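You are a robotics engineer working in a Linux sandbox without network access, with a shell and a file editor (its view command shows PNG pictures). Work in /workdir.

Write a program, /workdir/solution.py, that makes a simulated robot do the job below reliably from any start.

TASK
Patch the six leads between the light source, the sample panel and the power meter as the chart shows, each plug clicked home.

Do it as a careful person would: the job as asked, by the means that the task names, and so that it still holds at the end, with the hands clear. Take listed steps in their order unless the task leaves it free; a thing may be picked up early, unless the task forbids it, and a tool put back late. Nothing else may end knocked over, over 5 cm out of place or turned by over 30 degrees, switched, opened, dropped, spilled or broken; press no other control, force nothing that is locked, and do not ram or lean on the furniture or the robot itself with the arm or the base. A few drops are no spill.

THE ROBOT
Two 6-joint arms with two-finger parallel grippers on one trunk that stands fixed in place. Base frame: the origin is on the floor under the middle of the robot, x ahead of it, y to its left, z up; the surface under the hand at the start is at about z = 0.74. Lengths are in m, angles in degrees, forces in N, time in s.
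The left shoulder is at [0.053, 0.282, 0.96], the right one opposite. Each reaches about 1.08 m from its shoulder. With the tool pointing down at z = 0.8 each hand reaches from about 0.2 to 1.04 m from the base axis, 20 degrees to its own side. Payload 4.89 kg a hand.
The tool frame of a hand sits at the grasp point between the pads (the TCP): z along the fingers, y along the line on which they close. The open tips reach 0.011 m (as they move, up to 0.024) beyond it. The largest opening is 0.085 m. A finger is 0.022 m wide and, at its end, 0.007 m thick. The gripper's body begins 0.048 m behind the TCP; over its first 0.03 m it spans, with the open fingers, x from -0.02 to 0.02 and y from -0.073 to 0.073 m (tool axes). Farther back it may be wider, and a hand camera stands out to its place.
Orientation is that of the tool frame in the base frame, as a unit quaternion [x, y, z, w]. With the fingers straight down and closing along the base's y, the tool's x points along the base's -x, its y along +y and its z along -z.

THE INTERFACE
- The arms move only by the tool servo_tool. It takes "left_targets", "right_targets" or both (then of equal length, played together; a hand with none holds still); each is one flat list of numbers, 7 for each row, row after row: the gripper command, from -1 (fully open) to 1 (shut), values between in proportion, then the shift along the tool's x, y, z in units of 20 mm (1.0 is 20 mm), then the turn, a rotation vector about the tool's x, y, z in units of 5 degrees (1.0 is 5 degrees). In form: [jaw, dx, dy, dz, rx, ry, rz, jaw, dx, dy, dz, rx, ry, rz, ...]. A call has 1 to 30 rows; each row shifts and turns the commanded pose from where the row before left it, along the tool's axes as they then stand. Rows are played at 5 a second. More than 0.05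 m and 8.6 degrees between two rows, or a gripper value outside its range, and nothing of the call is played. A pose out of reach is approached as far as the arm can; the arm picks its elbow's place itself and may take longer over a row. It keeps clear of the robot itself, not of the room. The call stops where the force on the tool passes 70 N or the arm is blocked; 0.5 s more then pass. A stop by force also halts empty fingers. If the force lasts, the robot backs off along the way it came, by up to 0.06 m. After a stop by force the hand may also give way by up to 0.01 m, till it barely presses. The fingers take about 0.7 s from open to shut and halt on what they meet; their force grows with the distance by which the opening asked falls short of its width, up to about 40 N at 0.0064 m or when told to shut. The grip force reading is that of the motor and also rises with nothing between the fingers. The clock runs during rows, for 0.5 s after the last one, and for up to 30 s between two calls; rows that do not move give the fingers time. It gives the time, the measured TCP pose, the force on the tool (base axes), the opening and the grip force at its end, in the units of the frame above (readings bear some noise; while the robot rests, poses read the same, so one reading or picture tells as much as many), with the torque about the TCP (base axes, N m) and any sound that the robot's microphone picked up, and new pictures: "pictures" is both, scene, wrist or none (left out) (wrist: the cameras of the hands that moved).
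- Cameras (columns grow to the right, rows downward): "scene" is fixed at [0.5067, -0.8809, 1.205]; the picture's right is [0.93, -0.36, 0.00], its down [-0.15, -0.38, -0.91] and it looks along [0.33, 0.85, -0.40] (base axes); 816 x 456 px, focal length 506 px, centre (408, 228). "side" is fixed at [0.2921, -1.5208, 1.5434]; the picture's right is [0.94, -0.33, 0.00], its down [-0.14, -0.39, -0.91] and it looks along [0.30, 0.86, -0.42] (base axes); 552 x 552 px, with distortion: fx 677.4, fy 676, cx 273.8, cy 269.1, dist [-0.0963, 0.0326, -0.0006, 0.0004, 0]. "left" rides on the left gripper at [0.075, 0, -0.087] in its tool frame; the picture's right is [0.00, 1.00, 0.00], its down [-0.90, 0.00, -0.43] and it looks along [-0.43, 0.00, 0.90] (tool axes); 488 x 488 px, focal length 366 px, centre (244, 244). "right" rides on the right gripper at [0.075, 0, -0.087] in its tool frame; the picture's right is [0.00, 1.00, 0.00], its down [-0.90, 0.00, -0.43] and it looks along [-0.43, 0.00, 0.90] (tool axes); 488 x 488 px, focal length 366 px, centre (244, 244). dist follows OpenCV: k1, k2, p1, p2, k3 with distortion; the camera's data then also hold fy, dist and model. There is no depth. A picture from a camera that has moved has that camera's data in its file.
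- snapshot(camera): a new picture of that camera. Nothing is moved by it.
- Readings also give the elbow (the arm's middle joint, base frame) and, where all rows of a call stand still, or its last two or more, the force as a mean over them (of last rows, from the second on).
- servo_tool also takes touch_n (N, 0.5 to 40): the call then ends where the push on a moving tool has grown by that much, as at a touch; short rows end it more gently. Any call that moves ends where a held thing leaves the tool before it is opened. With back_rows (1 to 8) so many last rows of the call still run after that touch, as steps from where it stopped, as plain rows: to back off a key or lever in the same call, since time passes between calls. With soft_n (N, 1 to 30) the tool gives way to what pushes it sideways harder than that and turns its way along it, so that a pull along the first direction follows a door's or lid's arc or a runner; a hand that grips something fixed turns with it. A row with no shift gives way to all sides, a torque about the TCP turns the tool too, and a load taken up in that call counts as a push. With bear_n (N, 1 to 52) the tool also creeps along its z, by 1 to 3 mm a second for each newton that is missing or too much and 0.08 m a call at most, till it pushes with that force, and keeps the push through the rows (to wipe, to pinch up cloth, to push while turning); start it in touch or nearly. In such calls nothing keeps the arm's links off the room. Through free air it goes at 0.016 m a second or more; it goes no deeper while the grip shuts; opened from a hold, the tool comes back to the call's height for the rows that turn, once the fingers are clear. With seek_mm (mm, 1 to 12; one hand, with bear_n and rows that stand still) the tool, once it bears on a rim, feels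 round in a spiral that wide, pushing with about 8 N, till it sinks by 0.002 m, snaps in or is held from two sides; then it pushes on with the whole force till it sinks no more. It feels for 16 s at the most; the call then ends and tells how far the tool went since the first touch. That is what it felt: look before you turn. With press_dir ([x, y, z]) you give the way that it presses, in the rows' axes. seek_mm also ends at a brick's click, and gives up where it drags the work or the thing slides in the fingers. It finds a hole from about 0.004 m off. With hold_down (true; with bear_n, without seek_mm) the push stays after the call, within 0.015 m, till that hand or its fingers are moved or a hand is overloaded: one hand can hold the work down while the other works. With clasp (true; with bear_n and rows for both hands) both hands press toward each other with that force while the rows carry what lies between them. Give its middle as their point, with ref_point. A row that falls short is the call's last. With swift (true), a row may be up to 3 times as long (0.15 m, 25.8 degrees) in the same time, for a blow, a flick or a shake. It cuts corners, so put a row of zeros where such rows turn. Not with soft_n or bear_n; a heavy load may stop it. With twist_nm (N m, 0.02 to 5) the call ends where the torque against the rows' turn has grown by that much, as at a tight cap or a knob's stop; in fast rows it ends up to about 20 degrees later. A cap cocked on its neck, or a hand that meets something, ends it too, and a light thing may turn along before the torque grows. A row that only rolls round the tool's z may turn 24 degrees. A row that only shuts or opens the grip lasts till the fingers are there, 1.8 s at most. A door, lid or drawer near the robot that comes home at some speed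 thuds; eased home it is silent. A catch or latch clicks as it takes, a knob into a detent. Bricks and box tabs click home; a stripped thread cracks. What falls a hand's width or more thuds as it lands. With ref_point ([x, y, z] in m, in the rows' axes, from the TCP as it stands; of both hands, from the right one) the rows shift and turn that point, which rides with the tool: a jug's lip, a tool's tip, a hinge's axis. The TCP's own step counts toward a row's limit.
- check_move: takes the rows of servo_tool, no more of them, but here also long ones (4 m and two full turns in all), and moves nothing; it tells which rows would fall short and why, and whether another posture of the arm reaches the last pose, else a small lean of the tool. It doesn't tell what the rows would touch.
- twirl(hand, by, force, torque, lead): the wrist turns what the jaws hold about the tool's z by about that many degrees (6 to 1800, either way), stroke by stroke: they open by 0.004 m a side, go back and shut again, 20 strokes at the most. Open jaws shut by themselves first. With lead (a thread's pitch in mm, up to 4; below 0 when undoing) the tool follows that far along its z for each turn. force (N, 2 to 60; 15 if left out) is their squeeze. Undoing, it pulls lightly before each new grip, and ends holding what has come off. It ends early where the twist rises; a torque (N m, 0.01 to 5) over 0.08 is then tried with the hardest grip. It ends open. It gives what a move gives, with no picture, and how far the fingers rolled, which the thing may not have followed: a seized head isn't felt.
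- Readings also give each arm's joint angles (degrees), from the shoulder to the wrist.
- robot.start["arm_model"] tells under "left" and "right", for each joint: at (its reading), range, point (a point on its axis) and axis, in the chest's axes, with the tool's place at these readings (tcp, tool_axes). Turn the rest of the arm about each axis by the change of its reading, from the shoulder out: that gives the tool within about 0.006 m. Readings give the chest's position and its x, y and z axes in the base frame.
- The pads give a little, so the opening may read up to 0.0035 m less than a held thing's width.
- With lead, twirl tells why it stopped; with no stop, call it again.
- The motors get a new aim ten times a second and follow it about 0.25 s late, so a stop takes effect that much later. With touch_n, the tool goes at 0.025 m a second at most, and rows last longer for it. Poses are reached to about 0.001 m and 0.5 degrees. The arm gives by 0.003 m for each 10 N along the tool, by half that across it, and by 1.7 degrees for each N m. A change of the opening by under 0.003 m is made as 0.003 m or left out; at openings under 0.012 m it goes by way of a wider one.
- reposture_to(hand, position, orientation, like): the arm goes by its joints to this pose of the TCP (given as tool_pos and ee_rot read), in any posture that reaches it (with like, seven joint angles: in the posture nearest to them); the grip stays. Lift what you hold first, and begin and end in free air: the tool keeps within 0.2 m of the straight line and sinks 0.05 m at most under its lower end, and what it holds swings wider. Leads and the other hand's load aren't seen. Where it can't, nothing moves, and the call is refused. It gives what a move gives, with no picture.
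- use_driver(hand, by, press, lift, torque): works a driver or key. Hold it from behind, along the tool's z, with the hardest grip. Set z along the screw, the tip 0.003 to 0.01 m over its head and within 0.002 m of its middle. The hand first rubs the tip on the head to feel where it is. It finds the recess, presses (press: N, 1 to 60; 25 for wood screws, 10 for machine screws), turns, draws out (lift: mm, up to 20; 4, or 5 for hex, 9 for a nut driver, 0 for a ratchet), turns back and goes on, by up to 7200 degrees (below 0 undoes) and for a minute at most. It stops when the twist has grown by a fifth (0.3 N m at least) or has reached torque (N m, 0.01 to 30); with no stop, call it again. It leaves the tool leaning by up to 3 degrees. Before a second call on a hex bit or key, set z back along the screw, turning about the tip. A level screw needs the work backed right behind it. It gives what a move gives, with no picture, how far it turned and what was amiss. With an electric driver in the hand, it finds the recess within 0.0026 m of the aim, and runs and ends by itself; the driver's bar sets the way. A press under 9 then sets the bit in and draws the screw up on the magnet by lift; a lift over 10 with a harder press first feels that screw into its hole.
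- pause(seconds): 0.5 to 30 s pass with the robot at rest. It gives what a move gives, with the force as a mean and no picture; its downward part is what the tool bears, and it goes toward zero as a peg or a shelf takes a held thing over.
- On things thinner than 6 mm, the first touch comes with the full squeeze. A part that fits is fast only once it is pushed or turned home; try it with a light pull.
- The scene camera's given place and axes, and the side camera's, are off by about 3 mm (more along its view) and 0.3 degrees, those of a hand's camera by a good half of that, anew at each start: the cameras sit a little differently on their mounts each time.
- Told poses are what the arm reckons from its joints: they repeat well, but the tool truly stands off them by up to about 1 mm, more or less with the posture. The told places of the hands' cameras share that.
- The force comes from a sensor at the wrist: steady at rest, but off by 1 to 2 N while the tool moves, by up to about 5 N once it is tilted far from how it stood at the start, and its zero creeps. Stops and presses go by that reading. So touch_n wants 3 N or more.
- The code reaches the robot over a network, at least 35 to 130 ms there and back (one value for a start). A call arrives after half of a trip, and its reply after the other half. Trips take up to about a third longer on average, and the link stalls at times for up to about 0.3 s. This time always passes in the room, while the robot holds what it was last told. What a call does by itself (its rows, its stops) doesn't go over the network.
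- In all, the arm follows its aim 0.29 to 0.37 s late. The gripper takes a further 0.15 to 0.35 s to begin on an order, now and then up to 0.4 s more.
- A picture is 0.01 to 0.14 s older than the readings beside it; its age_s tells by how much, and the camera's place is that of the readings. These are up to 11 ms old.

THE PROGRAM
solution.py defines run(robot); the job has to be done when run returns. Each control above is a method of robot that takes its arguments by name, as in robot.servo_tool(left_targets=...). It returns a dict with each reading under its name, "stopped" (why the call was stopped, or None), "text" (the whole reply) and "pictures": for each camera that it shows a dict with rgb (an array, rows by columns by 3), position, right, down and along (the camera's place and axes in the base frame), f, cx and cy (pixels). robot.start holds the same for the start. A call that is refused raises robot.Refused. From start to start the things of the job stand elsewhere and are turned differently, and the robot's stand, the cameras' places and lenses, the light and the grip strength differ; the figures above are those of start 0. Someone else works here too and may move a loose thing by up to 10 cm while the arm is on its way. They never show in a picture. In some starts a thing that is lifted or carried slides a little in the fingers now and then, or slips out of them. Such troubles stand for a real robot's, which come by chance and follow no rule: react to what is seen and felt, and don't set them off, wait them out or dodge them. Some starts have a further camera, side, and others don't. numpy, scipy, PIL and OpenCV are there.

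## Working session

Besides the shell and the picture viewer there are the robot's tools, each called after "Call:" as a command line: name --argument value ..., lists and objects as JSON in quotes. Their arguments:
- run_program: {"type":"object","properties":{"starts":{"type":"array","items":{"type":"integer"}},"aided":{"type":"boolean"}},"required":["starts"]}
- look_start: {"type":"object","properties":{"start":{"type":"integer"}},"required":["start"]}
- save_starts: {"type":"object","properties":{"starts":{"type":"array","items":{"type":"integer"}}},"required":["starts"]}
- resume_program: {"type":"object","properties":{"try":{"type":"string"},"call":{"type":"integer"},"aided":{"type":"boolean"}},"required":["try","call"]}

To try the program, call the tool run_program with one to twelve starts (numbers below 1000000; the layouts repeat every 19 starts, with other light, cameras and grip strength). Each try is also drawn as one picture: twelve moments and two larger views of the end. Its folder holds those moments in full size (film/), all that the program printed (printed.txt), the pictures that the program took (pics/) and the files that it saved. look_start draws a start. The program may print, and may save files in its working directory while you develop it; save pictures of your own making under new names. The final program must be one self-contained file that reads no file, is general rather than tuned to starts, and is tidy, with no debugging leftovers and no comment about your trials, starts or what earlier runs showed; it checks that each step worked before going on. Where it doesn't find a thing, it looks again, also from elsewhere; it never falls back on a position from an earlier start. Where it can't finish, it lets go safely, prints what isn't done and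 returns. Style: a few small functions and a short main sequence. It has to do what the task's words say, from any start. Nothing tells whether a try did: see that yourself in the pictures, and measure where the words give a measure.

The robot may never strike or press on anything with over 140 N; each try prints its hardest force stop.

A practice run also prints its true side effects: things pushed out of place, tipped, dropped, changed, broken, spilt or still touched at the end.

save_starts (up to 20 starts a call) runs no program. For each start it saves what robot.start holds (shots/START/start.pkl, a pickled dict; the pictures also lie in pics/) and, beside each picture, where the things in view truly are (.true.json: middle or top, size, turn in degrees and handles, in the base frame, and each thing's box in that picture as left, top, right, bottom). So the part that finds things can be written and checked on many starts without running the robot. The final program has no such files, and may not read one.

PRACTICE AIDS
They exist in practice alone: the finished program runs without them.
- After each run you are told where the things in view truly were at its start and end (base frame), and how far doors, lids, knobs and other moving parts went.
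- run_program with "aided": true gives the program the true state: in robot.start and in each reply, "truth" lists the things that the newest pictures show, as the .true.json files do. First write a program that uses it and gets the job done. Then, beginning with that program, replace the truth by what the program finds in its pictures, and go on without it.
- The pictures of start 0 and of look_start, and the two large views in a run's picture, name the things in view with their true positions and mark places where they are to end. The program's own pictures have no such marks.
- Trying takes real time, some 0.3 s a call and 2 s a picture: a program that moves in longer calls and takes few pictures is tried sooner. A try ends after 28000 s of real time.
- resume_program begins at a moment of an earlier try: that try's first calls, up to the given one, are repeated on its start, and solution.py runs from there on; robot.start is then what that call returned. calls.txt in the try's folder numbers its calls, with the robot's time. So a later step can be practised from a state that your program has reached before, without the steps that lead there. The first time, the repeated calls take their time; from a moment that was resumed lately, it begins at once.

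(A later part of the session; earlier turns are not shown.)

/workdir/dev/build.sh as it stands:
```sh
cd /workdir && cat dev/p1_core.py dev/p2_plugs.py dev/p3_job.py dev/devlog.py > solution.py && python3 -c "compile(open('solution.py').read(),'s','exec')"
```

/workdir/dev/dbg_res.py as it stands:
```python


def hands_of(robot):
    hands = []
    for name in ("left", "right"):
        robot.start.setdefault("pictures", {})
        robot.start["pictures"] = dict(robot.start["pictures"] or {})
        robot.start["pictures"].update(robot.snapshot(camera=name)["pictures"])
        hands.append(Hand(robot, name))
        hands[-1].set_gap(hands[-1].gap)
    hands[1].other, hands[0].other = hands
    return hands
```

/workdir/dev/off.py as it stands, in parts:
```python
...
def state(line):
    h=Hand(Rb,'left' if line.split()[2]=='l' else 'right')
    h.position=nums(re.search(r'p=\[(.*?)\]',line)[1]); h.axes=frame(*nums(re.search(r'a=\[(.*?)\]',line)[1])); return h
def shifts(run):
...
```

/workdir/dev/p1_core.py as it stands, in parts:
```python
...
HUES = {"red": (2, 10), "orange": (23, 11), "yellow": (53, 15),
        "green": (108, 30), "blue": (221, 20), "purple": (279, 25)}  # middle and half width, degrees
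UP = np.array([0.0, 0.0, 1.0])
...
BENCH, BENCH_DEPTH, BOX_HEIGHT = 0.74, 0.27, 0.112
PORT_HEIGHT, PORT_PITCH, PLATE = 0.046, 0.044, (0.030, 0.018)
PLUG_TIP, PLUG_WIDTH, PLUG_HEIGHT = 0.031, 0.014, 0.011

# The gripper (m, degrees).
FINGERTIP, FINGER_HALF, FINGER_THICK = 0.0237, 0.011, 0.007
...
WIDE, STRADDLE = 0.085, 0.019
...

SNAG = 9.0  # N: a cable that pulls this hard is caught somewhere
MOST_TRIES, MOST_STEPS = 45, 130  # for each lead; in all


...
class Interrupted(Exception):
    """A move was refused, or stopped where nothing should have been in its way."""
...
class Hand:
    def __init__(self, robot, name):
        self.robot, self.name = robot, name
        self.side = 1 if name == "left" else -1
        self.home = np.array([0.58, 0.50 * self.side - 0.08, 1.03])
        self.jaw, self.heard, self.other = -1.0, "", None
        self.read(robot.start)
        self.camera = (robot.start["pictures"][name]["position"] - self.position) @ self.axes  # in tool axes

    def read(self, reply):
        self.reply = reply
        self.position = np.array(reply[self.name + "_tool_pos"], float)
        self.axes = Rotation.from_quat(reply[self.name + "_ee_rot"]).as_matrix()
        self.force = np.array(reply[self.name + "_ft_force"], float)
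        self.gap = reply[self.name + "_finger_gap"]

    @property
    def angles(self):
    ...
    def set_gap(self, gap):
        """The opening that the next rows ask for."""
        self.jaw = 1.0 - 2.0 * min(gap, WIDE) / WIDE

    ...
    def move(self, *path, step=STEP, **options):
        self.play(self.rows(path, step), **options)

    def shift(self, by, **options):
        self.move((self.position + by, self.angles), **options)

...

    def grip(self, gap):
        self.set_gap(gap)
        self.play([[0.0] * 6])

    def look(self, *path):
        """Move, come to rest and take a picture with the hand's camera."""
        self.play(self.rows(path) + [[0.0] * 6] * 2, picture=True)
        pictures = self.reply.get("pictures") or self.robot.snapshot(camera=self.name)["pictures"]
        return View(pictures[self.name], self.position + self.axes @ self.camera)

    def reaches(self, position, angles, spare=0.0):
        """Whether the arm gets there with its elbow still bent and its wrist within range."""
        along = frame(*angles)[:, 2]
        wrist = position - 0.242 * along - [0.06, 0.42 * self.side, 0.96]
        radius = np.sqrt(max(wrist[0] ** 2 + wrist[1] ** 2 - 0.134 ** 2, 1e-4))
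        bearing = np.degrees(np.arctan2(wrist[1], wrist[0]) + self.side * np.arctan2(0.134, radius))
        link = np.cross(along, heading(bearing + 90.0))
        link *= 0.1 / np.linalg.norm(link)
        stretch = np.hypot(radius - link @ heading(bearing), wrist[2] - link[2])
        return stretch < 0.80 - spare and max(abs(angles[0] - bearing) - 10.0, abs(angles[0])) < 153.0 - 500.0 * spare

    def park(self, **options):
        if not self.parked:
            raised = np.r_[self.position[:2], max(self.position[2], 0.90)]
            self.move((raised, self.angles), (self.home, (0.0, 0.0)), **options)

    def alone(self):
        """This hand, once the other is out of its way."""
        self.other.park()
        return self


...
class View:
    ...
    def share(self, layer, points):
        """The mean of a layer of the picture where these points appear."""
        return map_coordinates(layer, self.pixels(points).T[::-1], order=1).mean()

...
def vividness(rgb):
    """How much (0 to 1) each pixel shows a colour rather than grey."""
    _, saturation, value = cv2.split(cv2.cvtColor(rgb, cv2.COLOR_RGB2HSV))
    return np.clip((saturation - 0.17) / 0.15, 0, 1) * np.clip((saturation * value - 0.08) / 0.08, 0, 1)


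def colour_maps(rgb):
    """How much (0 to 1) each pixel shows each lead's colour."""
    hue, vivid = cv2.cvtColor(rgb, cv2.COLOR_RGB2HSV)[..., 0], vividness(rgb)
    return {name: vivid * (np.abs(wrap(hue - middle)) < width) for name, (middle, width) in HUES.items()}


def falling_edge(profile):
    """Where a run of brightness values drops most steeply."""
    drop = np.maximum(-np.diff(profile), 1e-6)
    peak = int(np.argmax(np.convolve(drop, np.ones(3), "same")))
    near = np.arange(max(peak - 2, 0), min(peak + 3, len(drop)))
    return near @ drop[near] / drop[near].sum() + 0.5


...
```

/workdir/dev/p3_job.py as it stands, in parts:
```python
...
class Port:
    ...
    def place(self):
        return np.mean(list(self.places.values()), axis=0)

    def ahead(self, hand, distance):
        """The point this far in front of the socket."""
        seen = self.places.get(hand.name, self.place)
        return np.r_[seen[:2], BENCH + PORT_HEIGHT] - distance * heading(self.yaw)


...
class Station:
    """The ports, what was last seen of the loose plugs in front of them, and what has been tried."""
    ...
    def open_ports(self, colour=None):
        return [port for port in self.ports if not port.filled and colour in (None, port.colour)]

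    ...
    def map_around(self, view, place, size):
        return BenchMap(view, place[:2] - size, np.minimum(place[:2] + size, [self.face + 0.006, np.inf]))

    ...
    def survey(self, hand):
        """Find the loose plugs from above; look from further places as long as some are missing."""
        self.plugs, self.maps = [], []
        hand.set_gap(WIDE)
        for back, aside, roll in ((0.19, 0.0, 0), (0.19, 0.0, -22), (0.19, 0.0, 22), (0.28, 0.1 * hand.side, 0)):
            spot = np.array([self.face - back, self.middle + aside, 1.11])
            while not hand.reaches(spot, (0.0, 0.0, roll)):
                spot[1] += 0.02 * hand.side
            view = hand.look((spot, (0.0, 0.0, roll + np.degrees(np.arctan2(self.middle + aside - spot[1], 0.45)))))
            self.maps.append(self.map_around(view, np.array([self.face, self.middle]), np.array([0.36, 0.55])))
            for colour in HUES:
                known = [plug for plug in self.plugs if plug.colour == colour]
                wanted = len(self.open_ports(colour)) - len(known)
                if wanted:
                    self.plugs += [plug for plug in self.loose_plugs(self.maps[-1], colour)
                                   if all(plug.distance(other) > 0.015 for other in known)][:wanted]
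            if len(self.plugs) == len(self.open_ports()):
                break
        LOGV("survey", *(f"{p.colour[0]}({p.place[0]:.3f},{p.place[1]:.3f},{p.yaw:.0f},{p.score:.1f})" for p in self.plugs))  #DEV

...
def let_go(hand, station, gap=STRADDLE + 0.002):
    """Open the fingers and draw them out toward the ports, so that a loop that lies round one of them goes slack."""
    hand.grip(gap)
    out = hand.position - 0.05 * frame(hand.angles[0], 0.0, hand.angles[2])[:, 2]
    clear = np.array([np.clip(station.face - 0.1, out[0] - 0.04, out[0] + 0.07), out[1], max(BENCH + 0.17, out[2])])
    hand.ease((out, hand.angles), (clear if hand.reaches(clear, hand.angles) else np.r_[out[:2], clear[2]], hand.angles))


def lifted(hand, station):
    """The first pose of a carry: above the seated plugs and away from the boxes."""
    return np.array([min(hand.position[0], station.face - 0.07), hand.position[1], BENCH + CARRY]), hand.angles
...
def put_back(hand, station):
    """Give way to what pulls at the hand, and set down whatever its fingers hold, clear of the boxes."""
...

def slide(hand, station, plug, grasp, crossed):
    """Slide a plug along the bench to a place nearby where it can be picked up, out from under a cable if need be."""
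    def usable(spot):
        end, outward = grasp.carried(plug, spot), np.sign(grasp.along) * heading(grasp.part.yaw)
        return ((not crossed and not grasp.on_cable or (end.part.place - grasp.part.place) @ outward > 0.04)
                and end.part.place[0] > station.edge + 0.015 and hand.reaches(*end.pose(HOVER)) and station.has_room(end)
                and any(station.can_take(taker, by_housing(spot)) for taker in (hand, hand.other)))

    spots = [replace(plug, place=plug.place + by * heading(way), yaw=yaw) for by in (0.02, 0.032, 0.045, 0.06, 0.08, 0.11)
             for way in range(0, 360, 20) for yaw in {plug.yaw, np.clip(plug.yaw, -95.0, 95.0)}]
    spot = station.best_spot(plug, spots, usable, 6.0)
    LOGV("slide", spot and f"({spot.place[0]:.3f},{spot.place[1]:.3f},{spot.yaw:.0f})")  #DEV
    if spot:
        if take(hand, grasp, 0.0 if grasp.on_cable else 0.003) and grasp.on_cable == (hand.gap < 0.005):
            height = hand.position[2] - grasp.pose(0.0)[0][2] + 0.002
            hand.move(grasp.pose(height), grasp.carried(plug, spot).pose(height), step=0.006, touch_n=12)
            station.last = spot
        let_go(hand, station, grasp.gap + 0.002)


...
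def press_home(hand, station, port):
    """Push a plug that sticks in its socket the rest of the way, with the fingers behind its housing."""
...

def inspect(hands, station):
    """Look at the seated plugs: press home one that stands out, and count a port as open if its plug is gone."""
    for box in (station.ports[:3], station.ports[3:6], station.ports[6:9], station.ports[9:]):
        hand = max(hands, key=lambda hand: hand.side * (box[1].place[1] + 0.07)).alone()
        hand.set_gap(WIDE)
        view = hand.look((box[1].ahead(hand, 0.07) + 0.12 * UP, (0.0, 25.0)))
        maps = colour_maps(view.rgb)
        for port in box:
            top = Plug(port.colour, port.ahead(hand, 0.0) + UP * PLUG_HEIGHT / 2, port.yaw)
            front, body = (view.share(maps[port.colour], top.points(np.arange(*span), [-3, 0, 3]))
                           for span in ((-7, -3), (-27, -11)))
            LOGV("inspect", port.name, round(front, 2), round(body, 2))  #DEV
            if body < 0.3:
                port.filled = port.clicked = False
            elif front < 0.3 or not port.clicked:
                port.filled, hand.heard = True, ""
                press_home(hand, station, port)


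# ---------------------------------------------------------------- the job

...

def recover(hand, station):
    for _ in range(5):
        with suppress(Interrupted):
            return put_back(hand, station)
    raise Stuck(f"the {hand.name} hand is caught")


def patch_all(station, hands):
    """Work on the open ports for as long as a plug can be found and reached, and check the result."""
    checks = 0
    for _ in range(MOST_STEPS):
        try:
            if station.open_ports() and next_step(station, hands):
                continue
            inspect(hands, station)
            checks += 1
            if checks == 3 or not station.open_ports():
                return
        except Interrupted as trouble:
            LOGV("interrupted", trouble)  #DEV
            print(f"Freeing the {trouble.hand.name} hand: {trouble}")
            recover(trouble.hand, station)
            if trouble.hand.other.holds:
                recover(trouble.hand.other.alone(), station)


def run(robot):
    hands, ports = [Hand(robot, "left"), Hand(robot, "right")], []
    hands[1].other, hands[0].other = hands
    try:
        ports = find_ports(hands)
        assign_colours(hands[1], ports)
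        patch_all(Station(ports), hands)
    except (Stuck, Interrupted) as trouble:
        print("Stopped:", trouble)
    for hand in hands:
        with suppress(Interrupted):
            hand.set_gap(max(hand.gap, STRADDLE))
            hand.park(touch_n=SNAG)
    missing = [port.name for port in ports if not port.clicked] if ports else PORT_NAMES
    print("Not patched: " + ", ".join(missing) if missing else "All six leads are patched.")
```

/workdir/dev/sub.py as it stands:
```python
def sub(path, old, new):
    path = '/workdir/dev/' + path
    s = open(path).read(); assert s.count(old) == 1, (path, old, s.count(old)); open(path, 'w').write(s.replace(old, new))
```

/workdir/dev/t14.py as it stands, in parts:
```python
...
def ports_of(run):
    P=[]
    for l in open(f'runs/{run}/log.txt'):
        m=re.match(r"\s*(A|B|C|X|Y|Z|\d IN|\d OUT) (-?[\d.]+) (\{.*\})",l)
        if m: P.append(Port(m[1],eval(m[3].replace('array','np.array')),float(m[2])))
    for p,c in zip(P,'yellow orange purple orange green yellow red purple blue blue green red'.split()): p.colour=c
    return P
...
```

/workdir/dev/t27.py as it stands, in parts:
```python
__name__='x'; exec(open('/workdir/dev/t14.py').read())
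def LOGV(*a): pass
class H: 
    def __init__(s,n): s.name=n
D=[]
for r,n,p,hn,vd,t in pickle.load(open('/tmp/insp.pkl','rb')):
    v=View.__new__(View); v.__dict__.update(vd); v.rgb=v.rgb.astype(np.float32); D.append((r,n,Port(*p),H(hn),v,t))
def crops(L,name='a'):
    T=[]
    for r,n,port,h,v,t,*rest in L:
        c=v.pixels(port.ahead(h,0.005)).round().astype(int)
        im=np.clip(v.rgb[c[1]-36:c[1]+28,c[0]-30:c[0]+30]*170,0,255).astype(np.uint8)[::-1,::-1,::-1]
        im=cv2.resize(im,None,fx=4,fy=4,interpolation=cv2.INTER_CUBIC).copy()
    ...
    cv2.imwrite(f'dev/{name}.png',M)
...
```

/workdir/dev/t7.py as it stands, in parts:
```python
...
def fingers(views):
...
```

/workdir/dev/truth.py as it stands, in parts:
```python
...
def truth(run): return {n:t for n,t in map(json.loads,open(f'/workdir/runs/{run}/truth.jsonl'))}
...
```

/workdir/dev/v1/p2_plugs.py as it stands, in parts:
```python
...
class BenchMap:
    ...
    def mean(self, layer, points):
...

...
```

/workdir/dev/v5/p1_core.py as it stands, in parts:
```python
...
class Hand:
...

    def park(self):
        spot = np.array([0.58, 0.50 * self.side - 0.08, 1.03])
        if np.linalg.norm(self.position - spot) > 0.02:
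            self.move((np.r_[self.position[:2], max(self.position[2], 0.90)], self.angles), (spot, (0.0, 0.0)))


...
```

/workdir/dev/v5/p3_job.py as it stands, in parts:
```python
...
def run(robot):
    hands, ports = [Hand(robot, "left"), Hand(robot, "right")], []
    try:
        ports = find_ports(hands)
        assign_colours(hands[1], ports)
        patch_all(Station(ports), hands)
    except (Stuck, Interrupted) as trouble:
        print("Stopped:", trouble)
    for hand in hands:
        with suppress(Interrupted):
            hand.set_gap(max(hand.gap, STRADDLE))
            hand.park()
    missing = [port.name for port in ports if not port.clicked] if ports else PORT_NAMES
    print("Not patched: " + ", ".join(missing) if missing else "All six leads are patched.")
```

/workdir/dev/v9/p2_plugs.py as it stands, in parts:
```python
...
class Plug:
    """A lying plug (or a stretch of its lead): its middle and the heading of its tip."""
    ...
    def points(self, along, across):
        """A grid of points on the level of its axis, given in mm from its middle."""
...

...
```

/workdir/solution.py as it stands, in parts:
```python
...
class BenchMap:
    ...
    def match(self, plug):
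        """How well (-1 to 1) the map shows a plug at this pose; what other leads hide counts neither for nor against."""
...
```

View /workdir/dev/a.png

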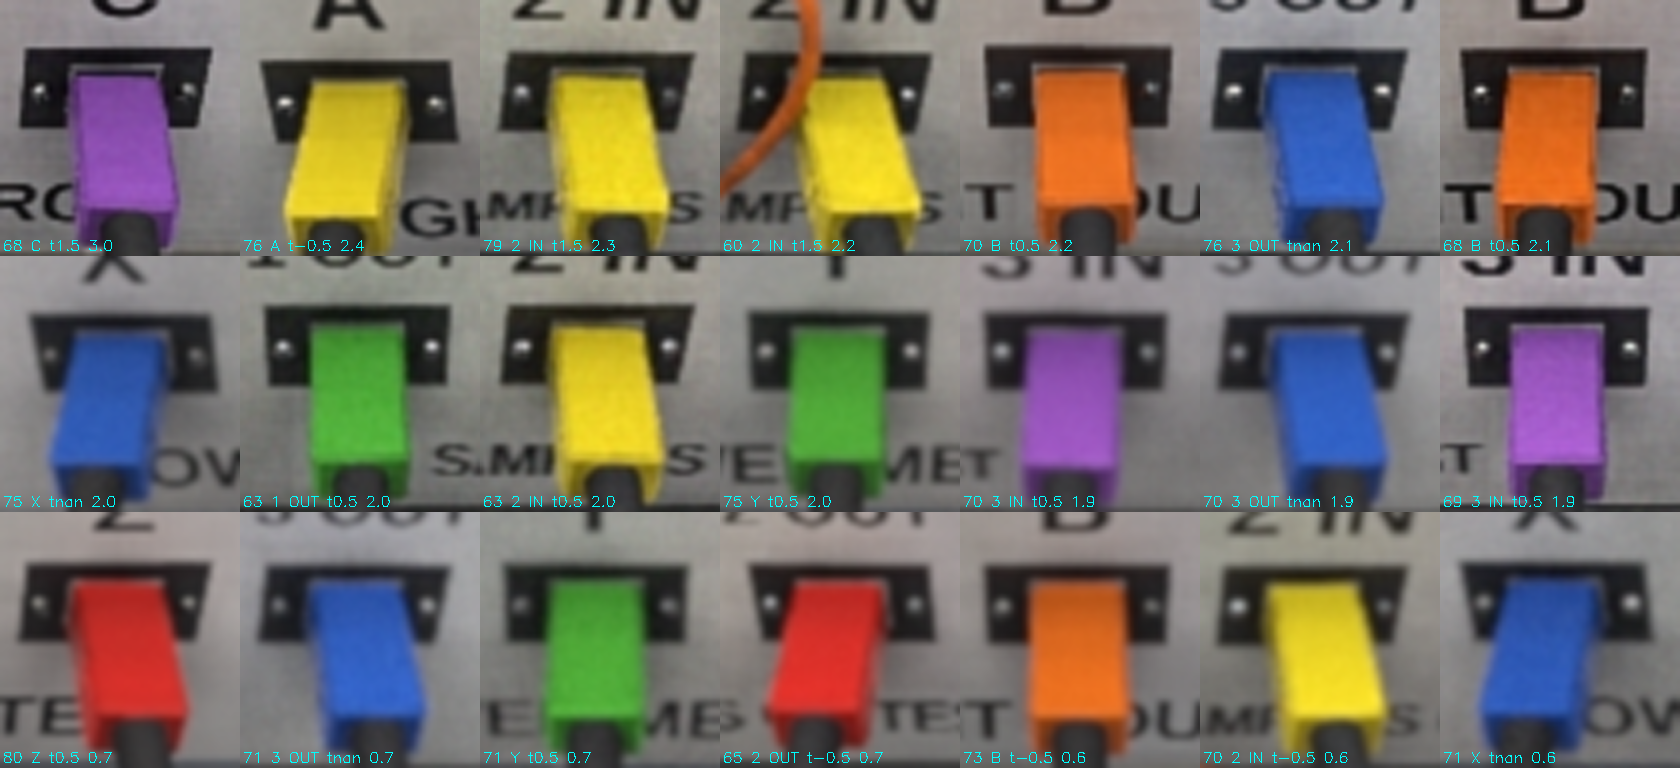

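```bash
cd /workdir/dev; python3 - <<'E'
from sub import sub
sub('p1_core.py','''        self.jaw, self.heard, self.other = -1.0, "", None
''','''        self.jaw, self.heard, self.other, self.was_low = -1.0, "", None, False
''')
sub('p1_core.py','''        self.gap = reply[self.name + "_finger_gap"]
''','''        self.gap = reply[self.name + "_finger_gap"]
        self.was_low = self.was_low or self.position[2] < BENCH + 0.18
''')
sub('p1_core.py','''    def grip(self, gap):
''','''    def rise(self, *path):
        """Leave the bench; a hand that has been down among the cables feels on its way whether one holds it back."""
        (self.ease if self.was_low else self.move)(*path)
        self.was_low = False

    def grip(self, gap):
''')
sub('p1_core.py','''    def reaches(self, position, angles, spare=0.0):
''','''    def snared(self):
        """Whether the hand's camera shows a cable across one of the half open fingers."""
        view = self.look()
        edges = np.array([(FINGER_HALF, side * (self.gap / 2 + 0.003), along)
                          for side in (-1, 1) for along in np.arange(-0.022, 0.018, 0.001)])
        return view.share(vividness(view.rgb), self.position + edges @ self.axes.T) > 0.02

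    def reaches(self, position, angles, spare=0.0):
''')
sub('p1_core.py','''    def park(self, **options):
''','''    def park(self):
''')
sub('p1_core.py','''            self.move((raised, self.angles), (self.home, (0.0, 0.0)), **options)
''','''            self.rise((raised, self.angles), (self.home, (0.0, 0.0)))
''')
sub('p1_core.py','''SNAG = 9.0  # N: a cable that pulls this hard is caught somewhere
''','''SNAG = 9.0  # N: a cable that pulls this hard is caught somewhere
TILTS = [(-90.0, 0.0, 55.0), (90.0, 0.0, -55.0), (0.0, 55.0, 0.0)]  # either finger uppermost, then both level
''')
sub('p3_job.py','''            view = hand.look((spot, (0.0, 0.0, roll + np.degrees(np.arctan2(self.middle + aside - spot[1], 0.45)))))
            self.maps.append(self.map_around(view, np.array([self.face, self.middle]), np.array([0.36, 0.55])))
''','''            hand.rise((spot, (0.0, 0.0, roll + np.degrees(np.arctan2(self.middle + aside - spot[1], 0.45)))))
            self.maps.append(self.map_around(hand.look(), np.array([self.face, self.middle]), np.array([0.36, 0.55])))
''')
sub('p3_job.py','''clear[2]], hand.angles))

''','''clear[2]], hand.angles))
    if hand.snared():
        raise Interrupted(hand, "a cable hangs on a finger")

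''')
sub('p3_job.py','''def slide(hand, station, plug, grasp, crossed):
''','''def shake_off(hand, station, aside, tilt):
    """Tilt the open fingers low over the bench and raise them, so that a cable that hangs on one of them slips off."""
    low = np.array([station.face - 0.11, aside, BENCH + 0.14])
    hand.shift((low[2] - hand.position[2]) * UP, touch_n=SNAG)
    hand.set_gap(WIDE)
    hand.move((low, hand.angles), (low, tilt), touch_n=SNAG)
    hand.shift(0.15 * UP, touch_n=6)


def slide(hand, station, plug, grasp, crossed):
''')
sub('p3_job.py','''def recover(hand, station):
    for _ in range(5):
        with suppress(Interrupted):
            return put_back(hand, station)
''','''def recover(hand, station):
    """Set down what the hand holds and park it; shake off a cable that keeps it from there."""
    aside = hand.position[1] + 0.2 * hand.force[1] / max(np.linalg.norm(hand.force), SNAG)
    for tilt in (None, None, *TILTS, *TILTS):
        with suppress(Interrupted):
            if tilt and not hand.holds:
                LOGV("shake", tilt)  #DEV
                shake_off(hand, station, aside, tilt)
            put_back(hand, station)
            return hand.park()
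''')
sub('p3_job.py','''                recover(trouble.hand.other.alone(), station)
''','''                recover(trouble.hand.other, station)
''')
sub('p3_job.py','''            hand.park(touch_n=SNAG)
''','''            hand.park()
''')
sub('p3_job.py','''            inspect(hands, station)
            checks += 1
            if checks == 3 or not station.open_ports():
                return
''','''            checks += 1
            if inspect(hands, station, 0.0008 if checks == 1 else 0.0013) or checks >= 4:
                return
''')
s=open('p3_job.py').read()
a=s.index('def inspect('); b=s.index('# ---------------------------------------------------------------- the job')
s=s[:a]+'''def stands_out(view, port, hand):
    """How far a port's plug is short of home, by the strip between its housing and the plate's top; None if it is gone."""
    top = Plug(port.colour, port.ahead(hand, 0.0) + UP * PLUG_HEIGHT / 2, port.yaw)
    own, sight = colour_maps(view.rgb)[port.colour], top.place - view.eye
    if view.share(own, top.points(np.arange(-27, -11), [-3, 0, 3])) < 0.3:
        return None
    white, coloured = (np.array([view.share(layer, top.points([along], range(-4, 5))) for along in range(8, -19, -1)])
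                       for layer in (view.rgb.min(2), own * np.ptp(view.rgb, axis=2)))
    strip = (falling_edge(-coloured) - falling_edge(white[:8])) / 1000
    return strip + (PLATE[1] - PLUG_HEIGHT) / 2 * sight[0] / sight[2] - HOME_GAP


def inspect(hands, station, tolerance):
    """Press home the plugs that stand out, and count a port as open if its plug is gone; whether all was in order."""
    in_order = True
    for box in (station.ports[:3], station.ports[3:6], station.ports[6:9], station.ports[9:]):
        hand = max(hands, key=lambda hand: hand.side * (box[1].place[1] + 0.07)).alone()
        hand.set_gap(WIDE)
        view = hand.look((box[1].ahead(hand, 0.07) + 0.12 * UP, (0.0, 25.0)))
        for port in box:
            out = stands_out(view, port, hand)
            LOGV("inspect", port.name, out and round(out * 1000, 2))  #DEV
            port.filled, hand.heard = out is not None, ""
            port.clicked = port.clicked and port.filled
            if port.filled and (out > tolerance or not port.clicked):
                press_home(hand, station, port)
                in_order = False
    return in_order and not station.open_ports()


'''+s[b:]
open('p3_job.py','w').write(s)
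sub('p1_core.py','''PLUG_TIP, PLUG_WIDTH, PLUG_HEIGHT = 0.031, 0.014, 0.011
''','''PLUG_TIP, PLUG_WIDTH, PLUG_HEIGHT = 0.031, 0.014, 0.011
HOME_GAP = 0.0014  # between a plate and the housing of a plug that is home
''')
E
cd ..; sh dev/build.sh; cat > dev/t29.py <<'E'
exec(open('/workdir/dev/t27.py').read())
R=[(*d,1000*stands_out(d[4],d[2],d[3])) for d in D]
for t in (-.5,.5,1.5):
    x=np.array([r[6] for r in R if abs(r[5]-t)<.1]); print(t,len(x),x.mean().round(2),x.std().round(2),np.sort(x)[[0,1,-4,-3,-2,-1]].round(2))
for c in HUES:
    x=np.array([r[6] for r in R if r[2].colour==c]); print(c,np.median(x).round(2),x.std().round(2),np.sort(x)[[0,1,-4,-3,-2,-1]].round(2))
E
python3 dev/t29.py; head -30 runs/027_start136/log.txt | grep -v '^  #' | cut -c1-250; grep -v '^  #' runs/027_start136/log.txt | sed -n 3,16p | cut -c1-200
```

```text
-0.5 121 -0.26 0.3 [-0.96 -0.89  0.22  0.27  0.33  0.89]
0.5 115 -0.12 0.31 [-0.8  -0.8   0.49  0.51  0.52  0.69]
1.5 4 0.79 0.52 [0.23 0.53 0.23 0.53 0.78 1.62]
red -0.27 0.26 [-0.88 -0.8   0.12  0.16  0.18  0.33]
orange -0.26 0.31 [-0.89 -0.72  0.24  0.36  0.43  0.69]
yellow -0.2 0.36 [-0.96 -0.8   0.18  0.53  0.78  0.89]
green -0.15 0.3 [-0.78 -0.77  0.19  0.27  0.45  0.51]
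blue -0.06 0.3 [-0.93 -0.84  0.31  0.38  0.45  0.55]
purple -0.06 0.39 [-0.75 -0.7   0.36  0.49  0.52  1.62]
fingers [300.2 299.2] 111.1 366.7 [ 74.5088   1.4256 -85.5234]
fingers [298.3 298.1] 117.0 366.2 [ 75.7774   0.4734 -88.3938]
A 0.1 {'left': array([0.855 , 0.154 , 0.7855])}
 B 0.1 {'left': array([0.855 , 0.11  , 0.7855])}
 C 0.1 {'left': array([0.855 , 0.066 , 0.7855])}
 1 IN 0.2 {'left': array([ 0.8542, -0.042 ,  0.7865]), 'right': array([ 0.8545, -0.04  ,  0.7868])}
 1 OUT 0.2 {'left': array([ 0.854 , -0.0859,  0.7867]), 'right': array([ 0.8545, -0.084 ,  0.7868])}
 2 IN 0.2 {'left': array([ 0.854 , -0.1299,  0.7867]), 'right': array([ 0.8546, -0.128 ,  0.7867])}
 2 OUT 0.2 {'left': array([ 0.8538, -0.1738,  0.7869]), 'right': array([ 0.8548, -0.1721,  0.7867])}
 3 IN 0.2 {'right': array([ 0.8551, -0.2161,  0.7866])}
 3 OUT 0.2 {'right': array([ 0.8552, -0.2601,  0.7866])}
 X 0.3 {'right': array([ 0.8547, -0.3682,  0.7865])}
 Y 0.3 {'right': array([ 0.8549, -0.4122,  0.7865])}
 Z 0.3 {'right': array([ 0.8551, -0.4562,  0.7865])}

survey r(0.737,-0.022,-92,0.8) r(0.702,-0.085,-92,0.8) o(0.794,-0.327,77,0.8) o(0.811,-0.398,76,0.7) y(0.627,-0.048,-69,0.8) y(0.627,0.027,-47,0.8) g(0.712,-0.227,71,0.8) g(0.721,-0.299,70,0.8) b(0.660,-0.273,71,0.8) b(0.669,-0.344,70,0.8) p(0.772,-0
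close (0.6269,0.0299,-46.9,0.85,False)
A 0.1 {'left': array([0.855 , 0.154 , 0.7855])}
 B 0.1 {'left': array([0.855 , 0.11  , 0.7855])}
 C 0.1 {'left': array([0.855 , 0.066 , 0.7855])}
 1 IN 0.2 {'left': array([ 0.8542, -0.042 ,  0.7865]), 'right': array([ 0.8545, -0.04  ,  0.7868])}
 1 OUT 0.2 {'left': array([ 0.854 , -0.0859,  0.7867]), 'right': array([ 0.8545, -0.084 ,  0.7868])}
 2 IN 0.2 {'left': array([ 0.854 , -0.1299,  0.7867]), 'right': array([ 0.8546, -0.128 ,  0.7867])}
 2 OUT 0.2 {'left': array([ 0.8538, -0.1738,  0.7869]), 'right': array([ 0.8548, -0.1721,  0.7867])}
 3 IN 0.2 {'right': array([ 0.8551, -0.2161,  0.7866])}
 3 OUT 0.2 {'right': array([ 0.8552, -0.2601,  0.7866])}
 X 0.3 {'right': array([ 0.8547, -0.3682,  0.7865])}
 Y 0.3 {'right': array([ 0.8549, -0.4122,  0.7865])}
 Z 0.3 {'right': array([ 0.8551, -0.4562,  0.7865])}

survey r(0.737,-0.022,-92,0.8) r(0.702,-0.085,-92,0.8) o(0.794,-0.327,77,0.8) o(0.811,-0.398,76,0.7) y(0.627,-0.048,-69,0.8) y(0.627,0.027,-47,0.8) g(0.712,-0.227,71,0.8) g(0.721,-0.299,70,0.8) b(0.66
```

```bash
cd /workdir/dev; python3 - <<'E'
from sub import sub
sub('p1_core.py','HOME_GAP = 0.0014','HOME_GAP = 0.0012')
sub('p3_job.py','0.0008 if checks == 1','0.0007 if checks == 1')
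E
cd ..; cat > dev/mkres.py <<'E'
"""mkres.py RUN open,ports : a tail that resumes patch_all with the ports and cameras logged in RUN"""
import sys,re
L=open(f'/workdir/runs/{sys.argv[1]}/log.txt').read().split('\n')
cams=[[float(x)/1000 for x in re.findall(r'\[(.*?)\]',l)[-1].split()] for l in L if l.startswith('fingers')][-2:]
ports=[(m[1],m[3].replace('array','np.array'),m[2]) for l in L if (m:=re.match(r"\s*(A|B|C|X|Y|Z|\d IN|\d OUT) (-?[\d.]+) (\{.*\})",l))]
print(open('/workdir/dev/dbg_res.py').read())
print(f'''
def run(robot):
    hands = hands_of(robot)
    for hand, camera in zip(hands, {cams}):
        hand.camera = np.array(camera)
    ports = [{", ".join(f'Port("{n}", {p}, {y})' for n,p,y in ports)}]
    for p, c in zip(ports, 'yellow orange purple orange green yellow red purple blue blue green red'.split()):
        p.colour = c
        p.filled = p.clicked = p.name.replace(" ", "") not in {sys.argv[2].split(",")}
    patch_all(Station(ports), hands)
    for hand in hands:
        hand.park()
    print([p.name for p in ports if not p.clicked])
''')
E
sh dev/build.sh; python3 dev/mkres.py 027_start136 2OUT,Z >> solution.py; python3 -c "compile(open('solution.py').read(),'s','exec')"
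```

```text
(no output)
```

Call:
resume_program --try "025_start136" --call 246 --aided true

```text
start 136: the program ran to its end; ended at 1237 s after 173 calls; force stops 0; side effects: none; picture: runs/032_start136/film.png
truly, at the start (base frame, m): yellow test lead middle [0.565, 0.093, 0.662]; yellow test plug middle [0.627, -0.044, 0.745], turned -159.0 degrees; yellow test plug middle [0.627, 0.031, 0.746], turned -137.0 degrees; orange test lead middle [0.763, -0.52, 0.742]; orange test plug middle [0.794, -0.325, 0.745], turned -13.0 degrees; orange test plug middle [0.81, -0.396, 0.745], turned -13.0 degrees; purple test lead middle [0.769, 0.085, 0.742]; purple test plug middle [0.772, -0.112, 0.745], turned -165.0 degrees; purple test plug middle [0.786, -0.041, 0.745], turned -165.0 degrees; green test lead middle [0.699, -0.424, 0.742]; green test plug middle [0.712, -0.225, 0.745], turned -19.0 degrees; green test plug middle [0.721, -0.297, 0.745], turned -19.0 degrees; red test lead middle [0.724, 0.116, 0.742]; red test plug middle [0.703, -0.082, 0.745], turned 178.0 degrees; red test plug middle [0.737, -0.019, 0.745], turned 178.0 degrees; blue test lead middle [0.607, -0.465, 0.741]
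truly, at the end (base frame, m): yellow test lead middle [0.745, -0.062, 0.759]; yellow test plug middle [0.835, -0.128, 0.786], turned -90.0 degrees; yellow test plug middle [0.836, 0.155, 0.786], turned -89.0 degrees; orange test lead middle [0.698, 0.054, 0.763]; orange test plug middle [0.836, -0.04, 0.786], turned -90.0 degrees; orange test plug middle [0.835, 0.111, 0.785], turned -90.0 degrees; purple test lead middle [0.757, -0.064, 0.763]; purple test plug middle [0.835, -0.216, 0.786], turned -90.0 degrees; purple test plug middle [0.836, 0.068, 0.786], turned -90.0 degrees; green test lead middle [0.717, -0.272, 0.756]; green test plug middle [0.835, -0.084, 0.786], turned -90.0 degrees; green test plug middle [0.835, -0.412, 0.786], turned -90.0 degrees; red test lead middle [0.751, -0.245, 0.763]; red test plug middle [0.836, -0.172, 0.786], turned -90.0 degrees; red test plug middle [0.835, -0.456, 0.786], turned -91.0 degrees; blue test lead middle [0.678, -0.345, 0.752]
Freeing the right hand: stopped in row 1 (right hand): the force on the tool changed by as much as was asked; the commanded pose now lies on the row's line, as far along as the tool got
[]
```

```bash
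cd /workdir; cut -c1-190 runs/032_start136/log.txt | head -70; grep -v '^  #' runs/032_start136/log.txt | cut -c1-150 | tail -60
```

```text
  #1 t=679.1 r n=14 p=[ 0.7282 -0.0172  0.9623] a=[-74.    7.6  -0.9] f=[ 0.   1.7 -4.4] g=85.1 {'touch_n': 9.0}  stopped in row 5 (right hand): TOUCH 
  #2 t=680.6 r n=10 p=[ 0.7261 -0.0204  0.9631] a=[-70.9   7.5  -1.6] f=[ 0.2  3.5 -6.2] g=84.7 {'touch_n': 9.0}  stopped in row 1 (right hand): TOUCH 
  #3 t=682.0 r n=10 p=[ 0.7236 -0.0255  0.9626] a=[-67.5   7.6  -2.7] f=[ 1.6  3.4 -7.1] g=85.1 {'touch_n': 9.0}  stopped in row 1 (right hand): TOUCH 
  #4 t=683.4 r n=10 p=[ 0.72   -0.0297  0.9629] a=[-64.4   7.9  -3.9] f=[ 1.4  4.7 -8.7] g=85.1 {'touch_n': 9.0}  stopped in row 1 (right hand): TOUCH 
interrupted stopped in row 1 (right hand): the force on the tool changed by as much as was asked; the commanded pose now lies on the row's line, as far along as the tool got
  #5 t=685.4 r n=1 p=[ 0.7244 -0.0151  0.9395] a=[-64.6   7.4  -2.9] f=[-0.2  0.1  0.4] g=85.1 {'touch_n': 9.0}   
  #6 t=687.6 r n=1 p=[ 0.7243 -0.0151  0.9396] a=[-64.6   7.4  -2.9] f=[-0.2  0.2  0.5] g=20.9    
  #7 t=689.9 r n=2 p=[ 0.7257 -0.0138  0.964 ] a=[-64.7   7.6  -3.2] f=[ 1.3  2.6 -4.1] g=21.3 {'touch_n': 9.0}  stopped in row 2 (right hand): TOUCH 
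  #8 t=691.4 r n=1 p=[ 0.7261 -0.0133  0.9666] a=[-64.7   7.8  -3.5] f=[ 1.   3.4 -7.4] g=21.3 {'touch_n': 9.0}  stopped in row 1 (right hand): TOUCH 
  #9 t=692.9 r n=1 p=[ 0.7259 -0.0132  0.9676] a=[-64.7   7.9  -3.4] f=[ 2.4  4.9 -8.2] g=21.3 {'touch_n': 9.0}  stopped in row 1 (right hand): TOUCH 
  #10 t=694.9 r n=1 p=[0.7334 0.0009 0.947 ] a=[-64.6   7.5  -2.3] f=[-0.4 -0.4 -0.1] g=20.9 {'touch_n': 9.0}   
  #11 t=695.9 r n=1 p=[0.7334 0.0007 0.9471] a=[-64.6   7.5  -2.3] f=[-0.6 -0.4 -0.1] g=20.9    
  #12 t=698.3 r n=2 p=[0.7346 0.0019 0.9752] a=[-64.6   7.6  -2.6] f=[ 0.6  2.8 -5. ] g=21.3 {'touch_n': 9.0}  stopped in row 2 (right hand): TOUCH 
  #13 t=699.8 r n=1 p=[0.7353 0.002  0.9779] a=[-64.7   7.8  -3.1] f=[ 1.5  3.9 -7. ] g=21.3 {'touch_n': 9.0}  stopped in row 1 (right hand): TOUCH 
  #14 t=701.2 r n=1 p=[0.7356 0.0024 0.9791] a=[-64.8   7.4  -3.1] f=[ 2.   3.6 -8.7] g=21.3 {'touch_n': 9.0}  stopped in row 1 (right hand): TOUCH 
shake (-90.0, 0.0, 55.0)
  #15 t=706.0 r n=3 p=[0.7357 0.0017 0.8839] a=[-64.7   7.2  -2.6] f=[-0.4  0.   0.7] g=20.9 {'touch_n': 9.0}   
  #16 t=711.5 r n=13 p=[0.7441 0.0646 0.8801] a=[-90.   -0.2  55.3] f=[ 0.3  0.  -1.5] g=85.1 {'touch_n': 9.0}   
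  #17 t=715.7 r n=4 p=[0.7454 0.0644 0.9539] a=[-89.4   0.6  54.8] f=[ 1.3  1.5 -6.1] g=84.4 {'touch_n': 6}  stopped in row 3 (right hand): TOUCH 
  #18 t=717.7 r n=1 p=[0.7502 0.0717 0.9263] a=[-89.6   0.2  55. ] f=[ 0.7  0.4 -1.7] g=85.1 {'touch_n': 9.0}   
  #19 t=720.8 r n=1 p=[0.7502 0.0717 0.9262] a=[-89.6   0.2  55. ] f=[ 0.8  0.3 -1.6] g=21.3    
  #20 t=723.7 r n=2 p=[0.7095 0.072  0.9539] a=[-89.6   0.2  54.9] f=[ 1.8  0.8 -2.5] g=21.3 {'touch_n': 9.0}   
  #21 t=726.3 r n=2 p=[0.7541 0.0706 0.9552] a=[-90.   -0.2  55.3] f=[ 0.3  0.6 -2.2] g=21.3 {'touch_n': 9.0}   
  #22 t=727.5 r n=2 p=[0.754  0.0706 0.9554] a=[-90.1  -0.3  55.4] f=[ 0.3  0.4 -2.4] g=21.3  PIC  
shake (90.0, 0.0, -55.0)
  #23 t=731.4 r n=2 p=[0.7544 0.0705 0.8802] a=[-90.1  -0.3  55.4] f=[ 0.8  0.2 -1.6] g=21.3 {'touch_n': 9.0}   
  #24 t=738.5 r n=36 p=[0.7439 0.0644 0.88  ] a=[ 59.3  -0.5 -35.9] f=[ 0.6  0.8 -1.4] g=85.1 {'touch_n': 9.0}   
  #25 t=740.5 r n=36 p=[0.7435 0.0641 0.88  ] a=[ 90.2  -0.4 -54.8] f=[ 1.4  0.2 -1.1] g=85.1 {'touch_n': 9.0}   
  #26 t=747.3 r n=4 p=[0.7439 0.0646 1.0288] a=[ 90.1  -0.3 -54.8] f=[ 1.4  0.3 -3.3] g=85.1 {'touch_n': 6}   
  #27 t=749.4 r n=1 p=[0.7443 0.0649 1.0282] a=[ 89.8   0.  -55. ] f=[ 2.   1.3 -7.8] g=21.7    
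  #28 t=751.0 r n=2 p=[0.7337 0.0659 1.0304] a=[ 89.6   0.6 -54.9] f=[  3.7   3.2 -10.1] g=22.0 {'touch_n': 9.0}  stopped in row 1 (right hand): TOUCH 
  #29 t=752.5 r n=2 p=[0.7282 0.0668 1.0297] a=[ 89.2   1.3 -54.8] f=[  4.5   2.9 -11.2] g=22.0 {'touch_n': 9.0}  stopped in row 1 (right hand): TOUCH 
  #30 t=753.9 r n=2 p=[0.724  0.0672 1.0287] a=[ 89.1   1.6 -54.5] f=[  5.3   2.2 -11.6] g=22.0 {'touch_n': 9.0}  stopped in row 1 (right hand): TOUCH 
  #31 t=755.4 r n=2 p=[0.7228 0.0672 1.0285] a=[ 89.    1.9 -54.4] f=[  4.9   2.3 -12.3] g=22.0 {'touch_n': 9.0}  stopped in row 1 (right hand): TOUCH 
  #32 t=756.8 r n=1 p=[0.7225 0.0673 1.0287] a=[ 89.    1.6 -54.5] f=[  4.5   2.5 -12.4] g=22.0 {'touch_n': 9.0}  stopped in row 1 (right hand): TOUCH 
  #33 t=758.2 r n=1 p=[0.7221 0.0675 1.0289] a=[ 89.5   1.4 -54.5] f=[  5.2   2.5 -12.4] g=22.0 {'touch_n': 9.0}  stopped in row 1 (right hand): TOUCH 
shake (0.0, 55.0, 0.0)
  #34 t=765.0 r n=4 p=[0.7223 0.0658 0.8856] a=[ 89.9   0.8 -54.5] f=[ 1.4 -0.1 -1.3] g=21.3 {'touch_n': 9.0}   
  #35 t=771.6 r n=25 p=[0.744  0.0636 0.88  ] a=[-0.2 55.   0.1] f=[ 1.7 -0.2 -1. ] g=85.1 {'touch_n': 9.0}   
  #36 t=778.4 r n=4 p=[0.7441 0.0639 1.0292] a=[-0.1 55.2  0.1] f=[ 1.2  0.6 -1.5] g=85.1 {'touch_n': 6}   
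  #37 t=780.2 r n=1 p=[0.7441 0.064  1.0293] a=[-0.1 55.2  0.1] f=[ 1.2  0.5 -1.4] g=20.5    
  #38 t=783.0 r n=2 p=[0.744  0.0637 1.0795] a=[-0.1 55.2  0.1] f=[ 1.3 -0.1 -2.3] g=20.5 {'touch_n': 9.0}   
  #39 t=784.3 r n=1 p=[0.7536 0.0648 1.0788] a=[-0.1 55.   0.1] f=[ 0.5  0.  -0.7] g=20.5 {'touch_n': 9.0}   
  #40 t=785.5 r n=2 p=[0.7536 0.0648 1.0789] a=[-0.1 55.2  0.1] f=[ 0.6  0.  -0.7] g=20.5  PIC  
  #41 t=786.5 r n=1 p=[0.7536 0.0648 1.0789] a=[-0.1 55.2  0.1] f=[ 0.4 -0.2 -0.9] g=20.5 {'touch_n': 9.0}   
  #42 t=814.1 r n=20 p=[ 0.5784 -0.5797  1.0312] a=[-0.1 -0.1  0.1] f=[0.1 0.1 0.2] g=20.5 {'touch_n': 9.0}   
  #43 t=817.9 r n=10 p=[ 0.6647 -0.1515  1.1085] a=[-0.2 -0.2 -0.1] f=[-1.  -1.2  0.5] g=85.1    
  #44 t=820.1 r n=2 p=[ 0.6649 -0.151   1.1086] a=[-0.2 -0.2 -0.1] f=[-0.8 -0.6  0.3] g=85.1  PIC  
survey r(0.691,-0.057,-61,0.8) r(0.734,-0.003,-85,0.7)
JOB red 2 OUT right 0.0 -0.0
  #45 t=824.5 r n=16 p=[0.7343 0.0013 0.8357] a=[-84.9  10.2   0.1] f=[-0.7 -0.1  0.1] g=19.4  PIC  
close (0.7338,-0.0040,-84.1,0.68,True)
grasp 0.031 -0.0
slide (0.742,-0.048,-84)
  #46 t=826.4 r n=4 p=[ 0.7371 -0.0344  0.7836] a=[-84.   -0.1   0.1] f=[-1.1 -1.   0.5] g=16.0    
  #47 t=828.3 r n=1 p=[ 0.7372 -0.035   0.7651] a=[-84.    0.    0.2] f=[-0.9 -0.5  1.4] g=16.0 {'touch_n': 4}  stopped in row 1 (right hand): TOUCH 
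touch 1.4
  #48 t=829.3 r n=1 p=[ 0.7368 -0.0351  0.7665] a=[-84.5  -0.1   0.1] f=[-0.9  0.3  0. ] g=16.0    
  #49 t=830.9 r n=1 p=[ 0.7368 -0.0351  0.7666] a=[-84.5  -0.1   0.1] f=[-1.1  0.2 -0.1] g=11.8    
gap 11.8
  #50 t=833.7 r n=9 p=[ 0.7445 -0.0788  0.7688] a=[-84.   -0.1   0.1] f=[-0.8 -0.9  0. ] g=11.8 {'touch_n': 12}   
  #51 t=835.1 r n=1 p=[ 0.7445 -0.0789  0.7689] a=[-84.   -0.3  -0.4] f=[-1.2 -0.1  0.5] g=19.8    
  #52 t=838.0 r n=2 p=[ 0.7443 -0.0787  0.8183] a=[-84.   -0.3  -0.4] f=[-1.1 -1.2 -0.6] g=19.8 {'touch_n': 9.0}   
  #53 t=842.5 r n=3 p=[ 0.7541 -0.0785  0.9106] a=[-84.   -0.3  -0.4] f=[-0.4 -0.3 -0.8] g=19.8 {'touch_n': 9.0}   
  #54 t=843.7 r n=2 p=[ 0.7541 -0.0785  0.9105] a=[-84.   -0.3  -0.4] f=[-0.3 -0.2 -0.8] g=19.8  PIC  
  #55 t=853.8 r n=11 p=[ 0.6639 -0.1495  1.1105] a=[ 0.1  0.3 -0.5] f=[-1.6  0.2 -0.9] g=85.1 {'touch_n': 9.0}   
  #56 t=855.0 r n=2 p=[ 0.6639 -0.1495  1.1103] a=[ 0.1  0.2 -0.5] f=[-1.4 -0.1 -1.1] g=85.1  PIC  
survey r(0.689,-0.058,-63,0.8) r(0.741,-0.046,-88,0.8)
JOB red 2 OUT right 0.0 -0.0
  #57 t=859.4 r n=16 p=[ 0.7413 -0.0415  0.8354] a=[-87.7   9.8  -0.3] f=[-0.5 -0.3 -0.7] g=19.4  PIC  
JOB red Z right -0.024 -0.0
close (0.7767,-0.1741,-30.6,0.77,False)
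grasp 0.0 -0.0
touch 13.1
survey r(0.670,-0.066,-64,0.7) r(0.773,-0.171,-24,0.6)
JOB red Z right -0.024 -0.0
close (0.7741,-0.1733,-24.5,0.74,True)
grasp -0.024 -0.0
slide (0.699,-0.201,-25)
touch 1.5
gap 8.4
survey r(0.656,-0.069,-76,0.8) r(0.709,-0.186,-69,0.7)
JOB red Z right -0.024 -0.0
close (0.7093,-0.1870,-68.6,0.76,True)
grasp -0.024 -0.0
slide (0.720,-0.128,-69)
touch 3.8
gap 8.0
survey r(0.656,-0.070,-76,0.8) r(0.719,-0.128,-67,0.8)
JOB red Z right 0.0 -0.0
close (0.7196,-0.1295,-66.5,0.81,False)
grasp 0.0 -0.0
touch 1.3
gap 14.4
hold red [290.2 341.8] [1.1919 0.4806 2.757 ] [-0.2686  0.0323] foreign 0.000 blunt 0.00
fed 5.7
pushed Z snap 13.7
survey r(0.651,-0.069,-104,0.8)
JOB red 2 OUT right 0.0 -0.0
close (0.6519,-0.0695,-104.0,0.85,False)
grasp 0.0 -0.0
touch 2.6
gap 14.4
hold red [288.8 343.6] [0.2464 0.1095 0.2263] [-0.0385 -0.015 ] foreign 0.000 blunt 0.00
fed 6.2
pushed 2 OUT snap 12.6
inspect A 0.05
inspect B 1.65
inspect C -0.2
inspect 1 IN 0.21
inspect 1 OUT 0.01
inspect 2 IN 0.31
inspect 2 OUT -0.12
inspect 3 IN 0.45
inspect 3 OUT 0.11
inspect X 0.44
inspect Y 0.26
inspect Z 0.1
inspect A 0.12
inspect B 0.52
inspect C 0.09
inspect 1 IN -0.26
inspect 1 OUT -0.18
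inspect 2 IN -0.12
inspect 2 OUT -0.02
inspect 3 IN 0.16
inspect 3 OUT -0.22
inspect X 0.32
inspect Y 0.55
inspect Z 0.06
```

```bash
cd /workdir; grep -A16 'inspect B 1.65' runs/032_start136/log.txt | cut -c1-190; python3 - <<'E'
import json
for l in open('runs/032_start136/truth.jsonl'):
    n,t=json.loads(l); print(n,[x['centre'] for x in t if 'orange test plug' in x['name'] and x['centre'][1]>0.05],end='; ')
E
ls runs/032_start136/pics/*.png | head -5; python3 - <<'E'
import cv2,numpy as np,glob
F=sorted(glob.glob('/workdir/runs/032_start136/pics/*.png'))[1:5]
cv2.imwrite('/workdir/dev/a.png',np.hstack([cv2.imread(f)[::-1,::-1] for f in F]))
E
```

```text
inspect B 1.65
  #148 t=1138.8 l n=4 p=[0.7956 0.1095 0.8267] a=[ 0.3 10.  -0.3] f=[-0.6 -0.3  0.9] g=19.4    
  #149 t=1140.4 l n=1 p=[0.7949 0.11   0.8063] a=[-0.2 10.1  0.2] f=[-0.1 -0.4  1.2] g=19.4 {'touch_n': 6}   
  #150 t=1141.8 l n=1 p=[0.7948 0.11   0.8063] a=[-0.2 10.1  0.2] f=[ 0.  -0.1  1.3] g=8.4    
  #151 t=1146.0 l n=17 p=[0.8123 0.1104 0.806 ] a=[0.  7.7 0.6] f=[-6.2  1.1  3.7] g=8.4 {'touch_n': 40}  stopped in row 17 (left hand): TOUCH 
  #152 t=1147.0 l n=1 p=[0.8104 0.1104 0.805 ] a=[-0.1  8.1  0.6] f=[1.  0.5 1.6] g=8.4    
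  #153 t=1148.4 l n=1 p=[0.8103 0.1104 0.8049] a=[-0.1  8.1  0.6] f=[-0.4 -0.3  0.9] g=20.5    
  #154 t=1151.2 l n=2 p=[0.8097 0.1099 0.8548] a=[-0.1  8.1  0.6] f=[-0.6 -0.1  0.6] g=20.5 {'touch_n': 9.0}   
  #155 t=1154.8 l n=2 p=[0.7705 0.1097 0.9098] a=[-0.1  8.1  0.6] f=[-0.5 -0.3  1. ] g=20.5 {'touch_n': 9.0}   
  #156 t=1156.0 l n=2 p=[0.7706 0.1098 0.9099] a=[-0.1  8.1  0.6] f=[-0.5 -0.6  1. ] g=20.5  PIC  
inspect C -0.2
  #157 t=1157.0 l n=1 p=[0.7706 0.1098 0.9099] a=[-0.1  8.1  0.6] f=[-0.4 -0.3  0.9] g=20.5 {'touch_n': 9.0}   
  #158 t=1173.2 l n=11 p=[0.5798 0.4197 1.0299] a=[-0.2  0.1 -0.2] f=[ 0.4 -0.3  0.6] g=20.5 {'touch_n': 9.0}   
  #159 t=1176.8 r n=14 p=[ 0.7866 -0.0848  0.9051] a=[-0.6 24.8 -0.1] f=[-0.5 -1.  -0.8] g=85.1  PIC  
inspect 1 IN 0.21
inspect 1 OUT 0.01
inspect 2 IN 0.31
22 [[0.834, 0.111, 0.787]]; 40 [[0.834, 0.111, 0.786]]; 44 [[0.834, 0.111, 0.786]]; 45 [[0.834, 0.111, 0.786]]; 54 [[0.834, 0.11, 0.786]]; 56 [[0.834, 0.11, 0.786]]; 57 [[0.834, 0.11, 0.786]]; 67 [[0.834, 0.11, 0.786]]; 75 [[0.834, 0.11, 0.786]]; 77 [[0.834, 0.11, 0.786]]; 78 [[0.834, 0.11, 0.786]]; 84 [[0.834, 0.11, 0.786]]; 86 [[0.834, 0.11, 0.786]]; 87 [[0.834, 0.11, 0.786]]; 96 [[0.834, 0.11, 0.786]]; 98 [[0.834, 0.11, 0.786]]; 99 [[0.834, 0.11, 0.786]]; 108 [[0.834, 0.11, 0.786]]; 110 [[0.834, 0.11, 0.786]]; 111 [[0.834, 0.11, 0.786]]; 119 [[0.834, 0.11, 0.786]]; 126 [[0.834, 0.11, 0.786]]; 128 [[0.834, 0.11, 0.786]]; 129 [[0.834, 0.11, 0.786]]; 137 [[0.834, 0.11, 0.786]]; 144 [[0.834, 0.11, 0.786]]; 147 [[0.834, 0.11, 0.786]]; 156 [[0.835, 0.111, 0.785]]; 159 [[0.835, 0.111, 0.785]]; 160 [[0.835, 0.111, 0.785]]; 161 [[0.835, 0.111, 0.785]]; 164 [[0.835, 0.111, 0.785]]; 167 [[0.835, 0.111, 0.785]]; 168 [[0.835, 0.111, 0.785]]; 169 [[0.835, 0.111, 0.785]]; runs/032_start136/pics/295_left.png
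runs/032_start136/pics/296_right.png
runs/032_start136/pics/319_right.png
runs/032_start136/pics/338_right.png
runs/032_start136/pics/343_right.png
```

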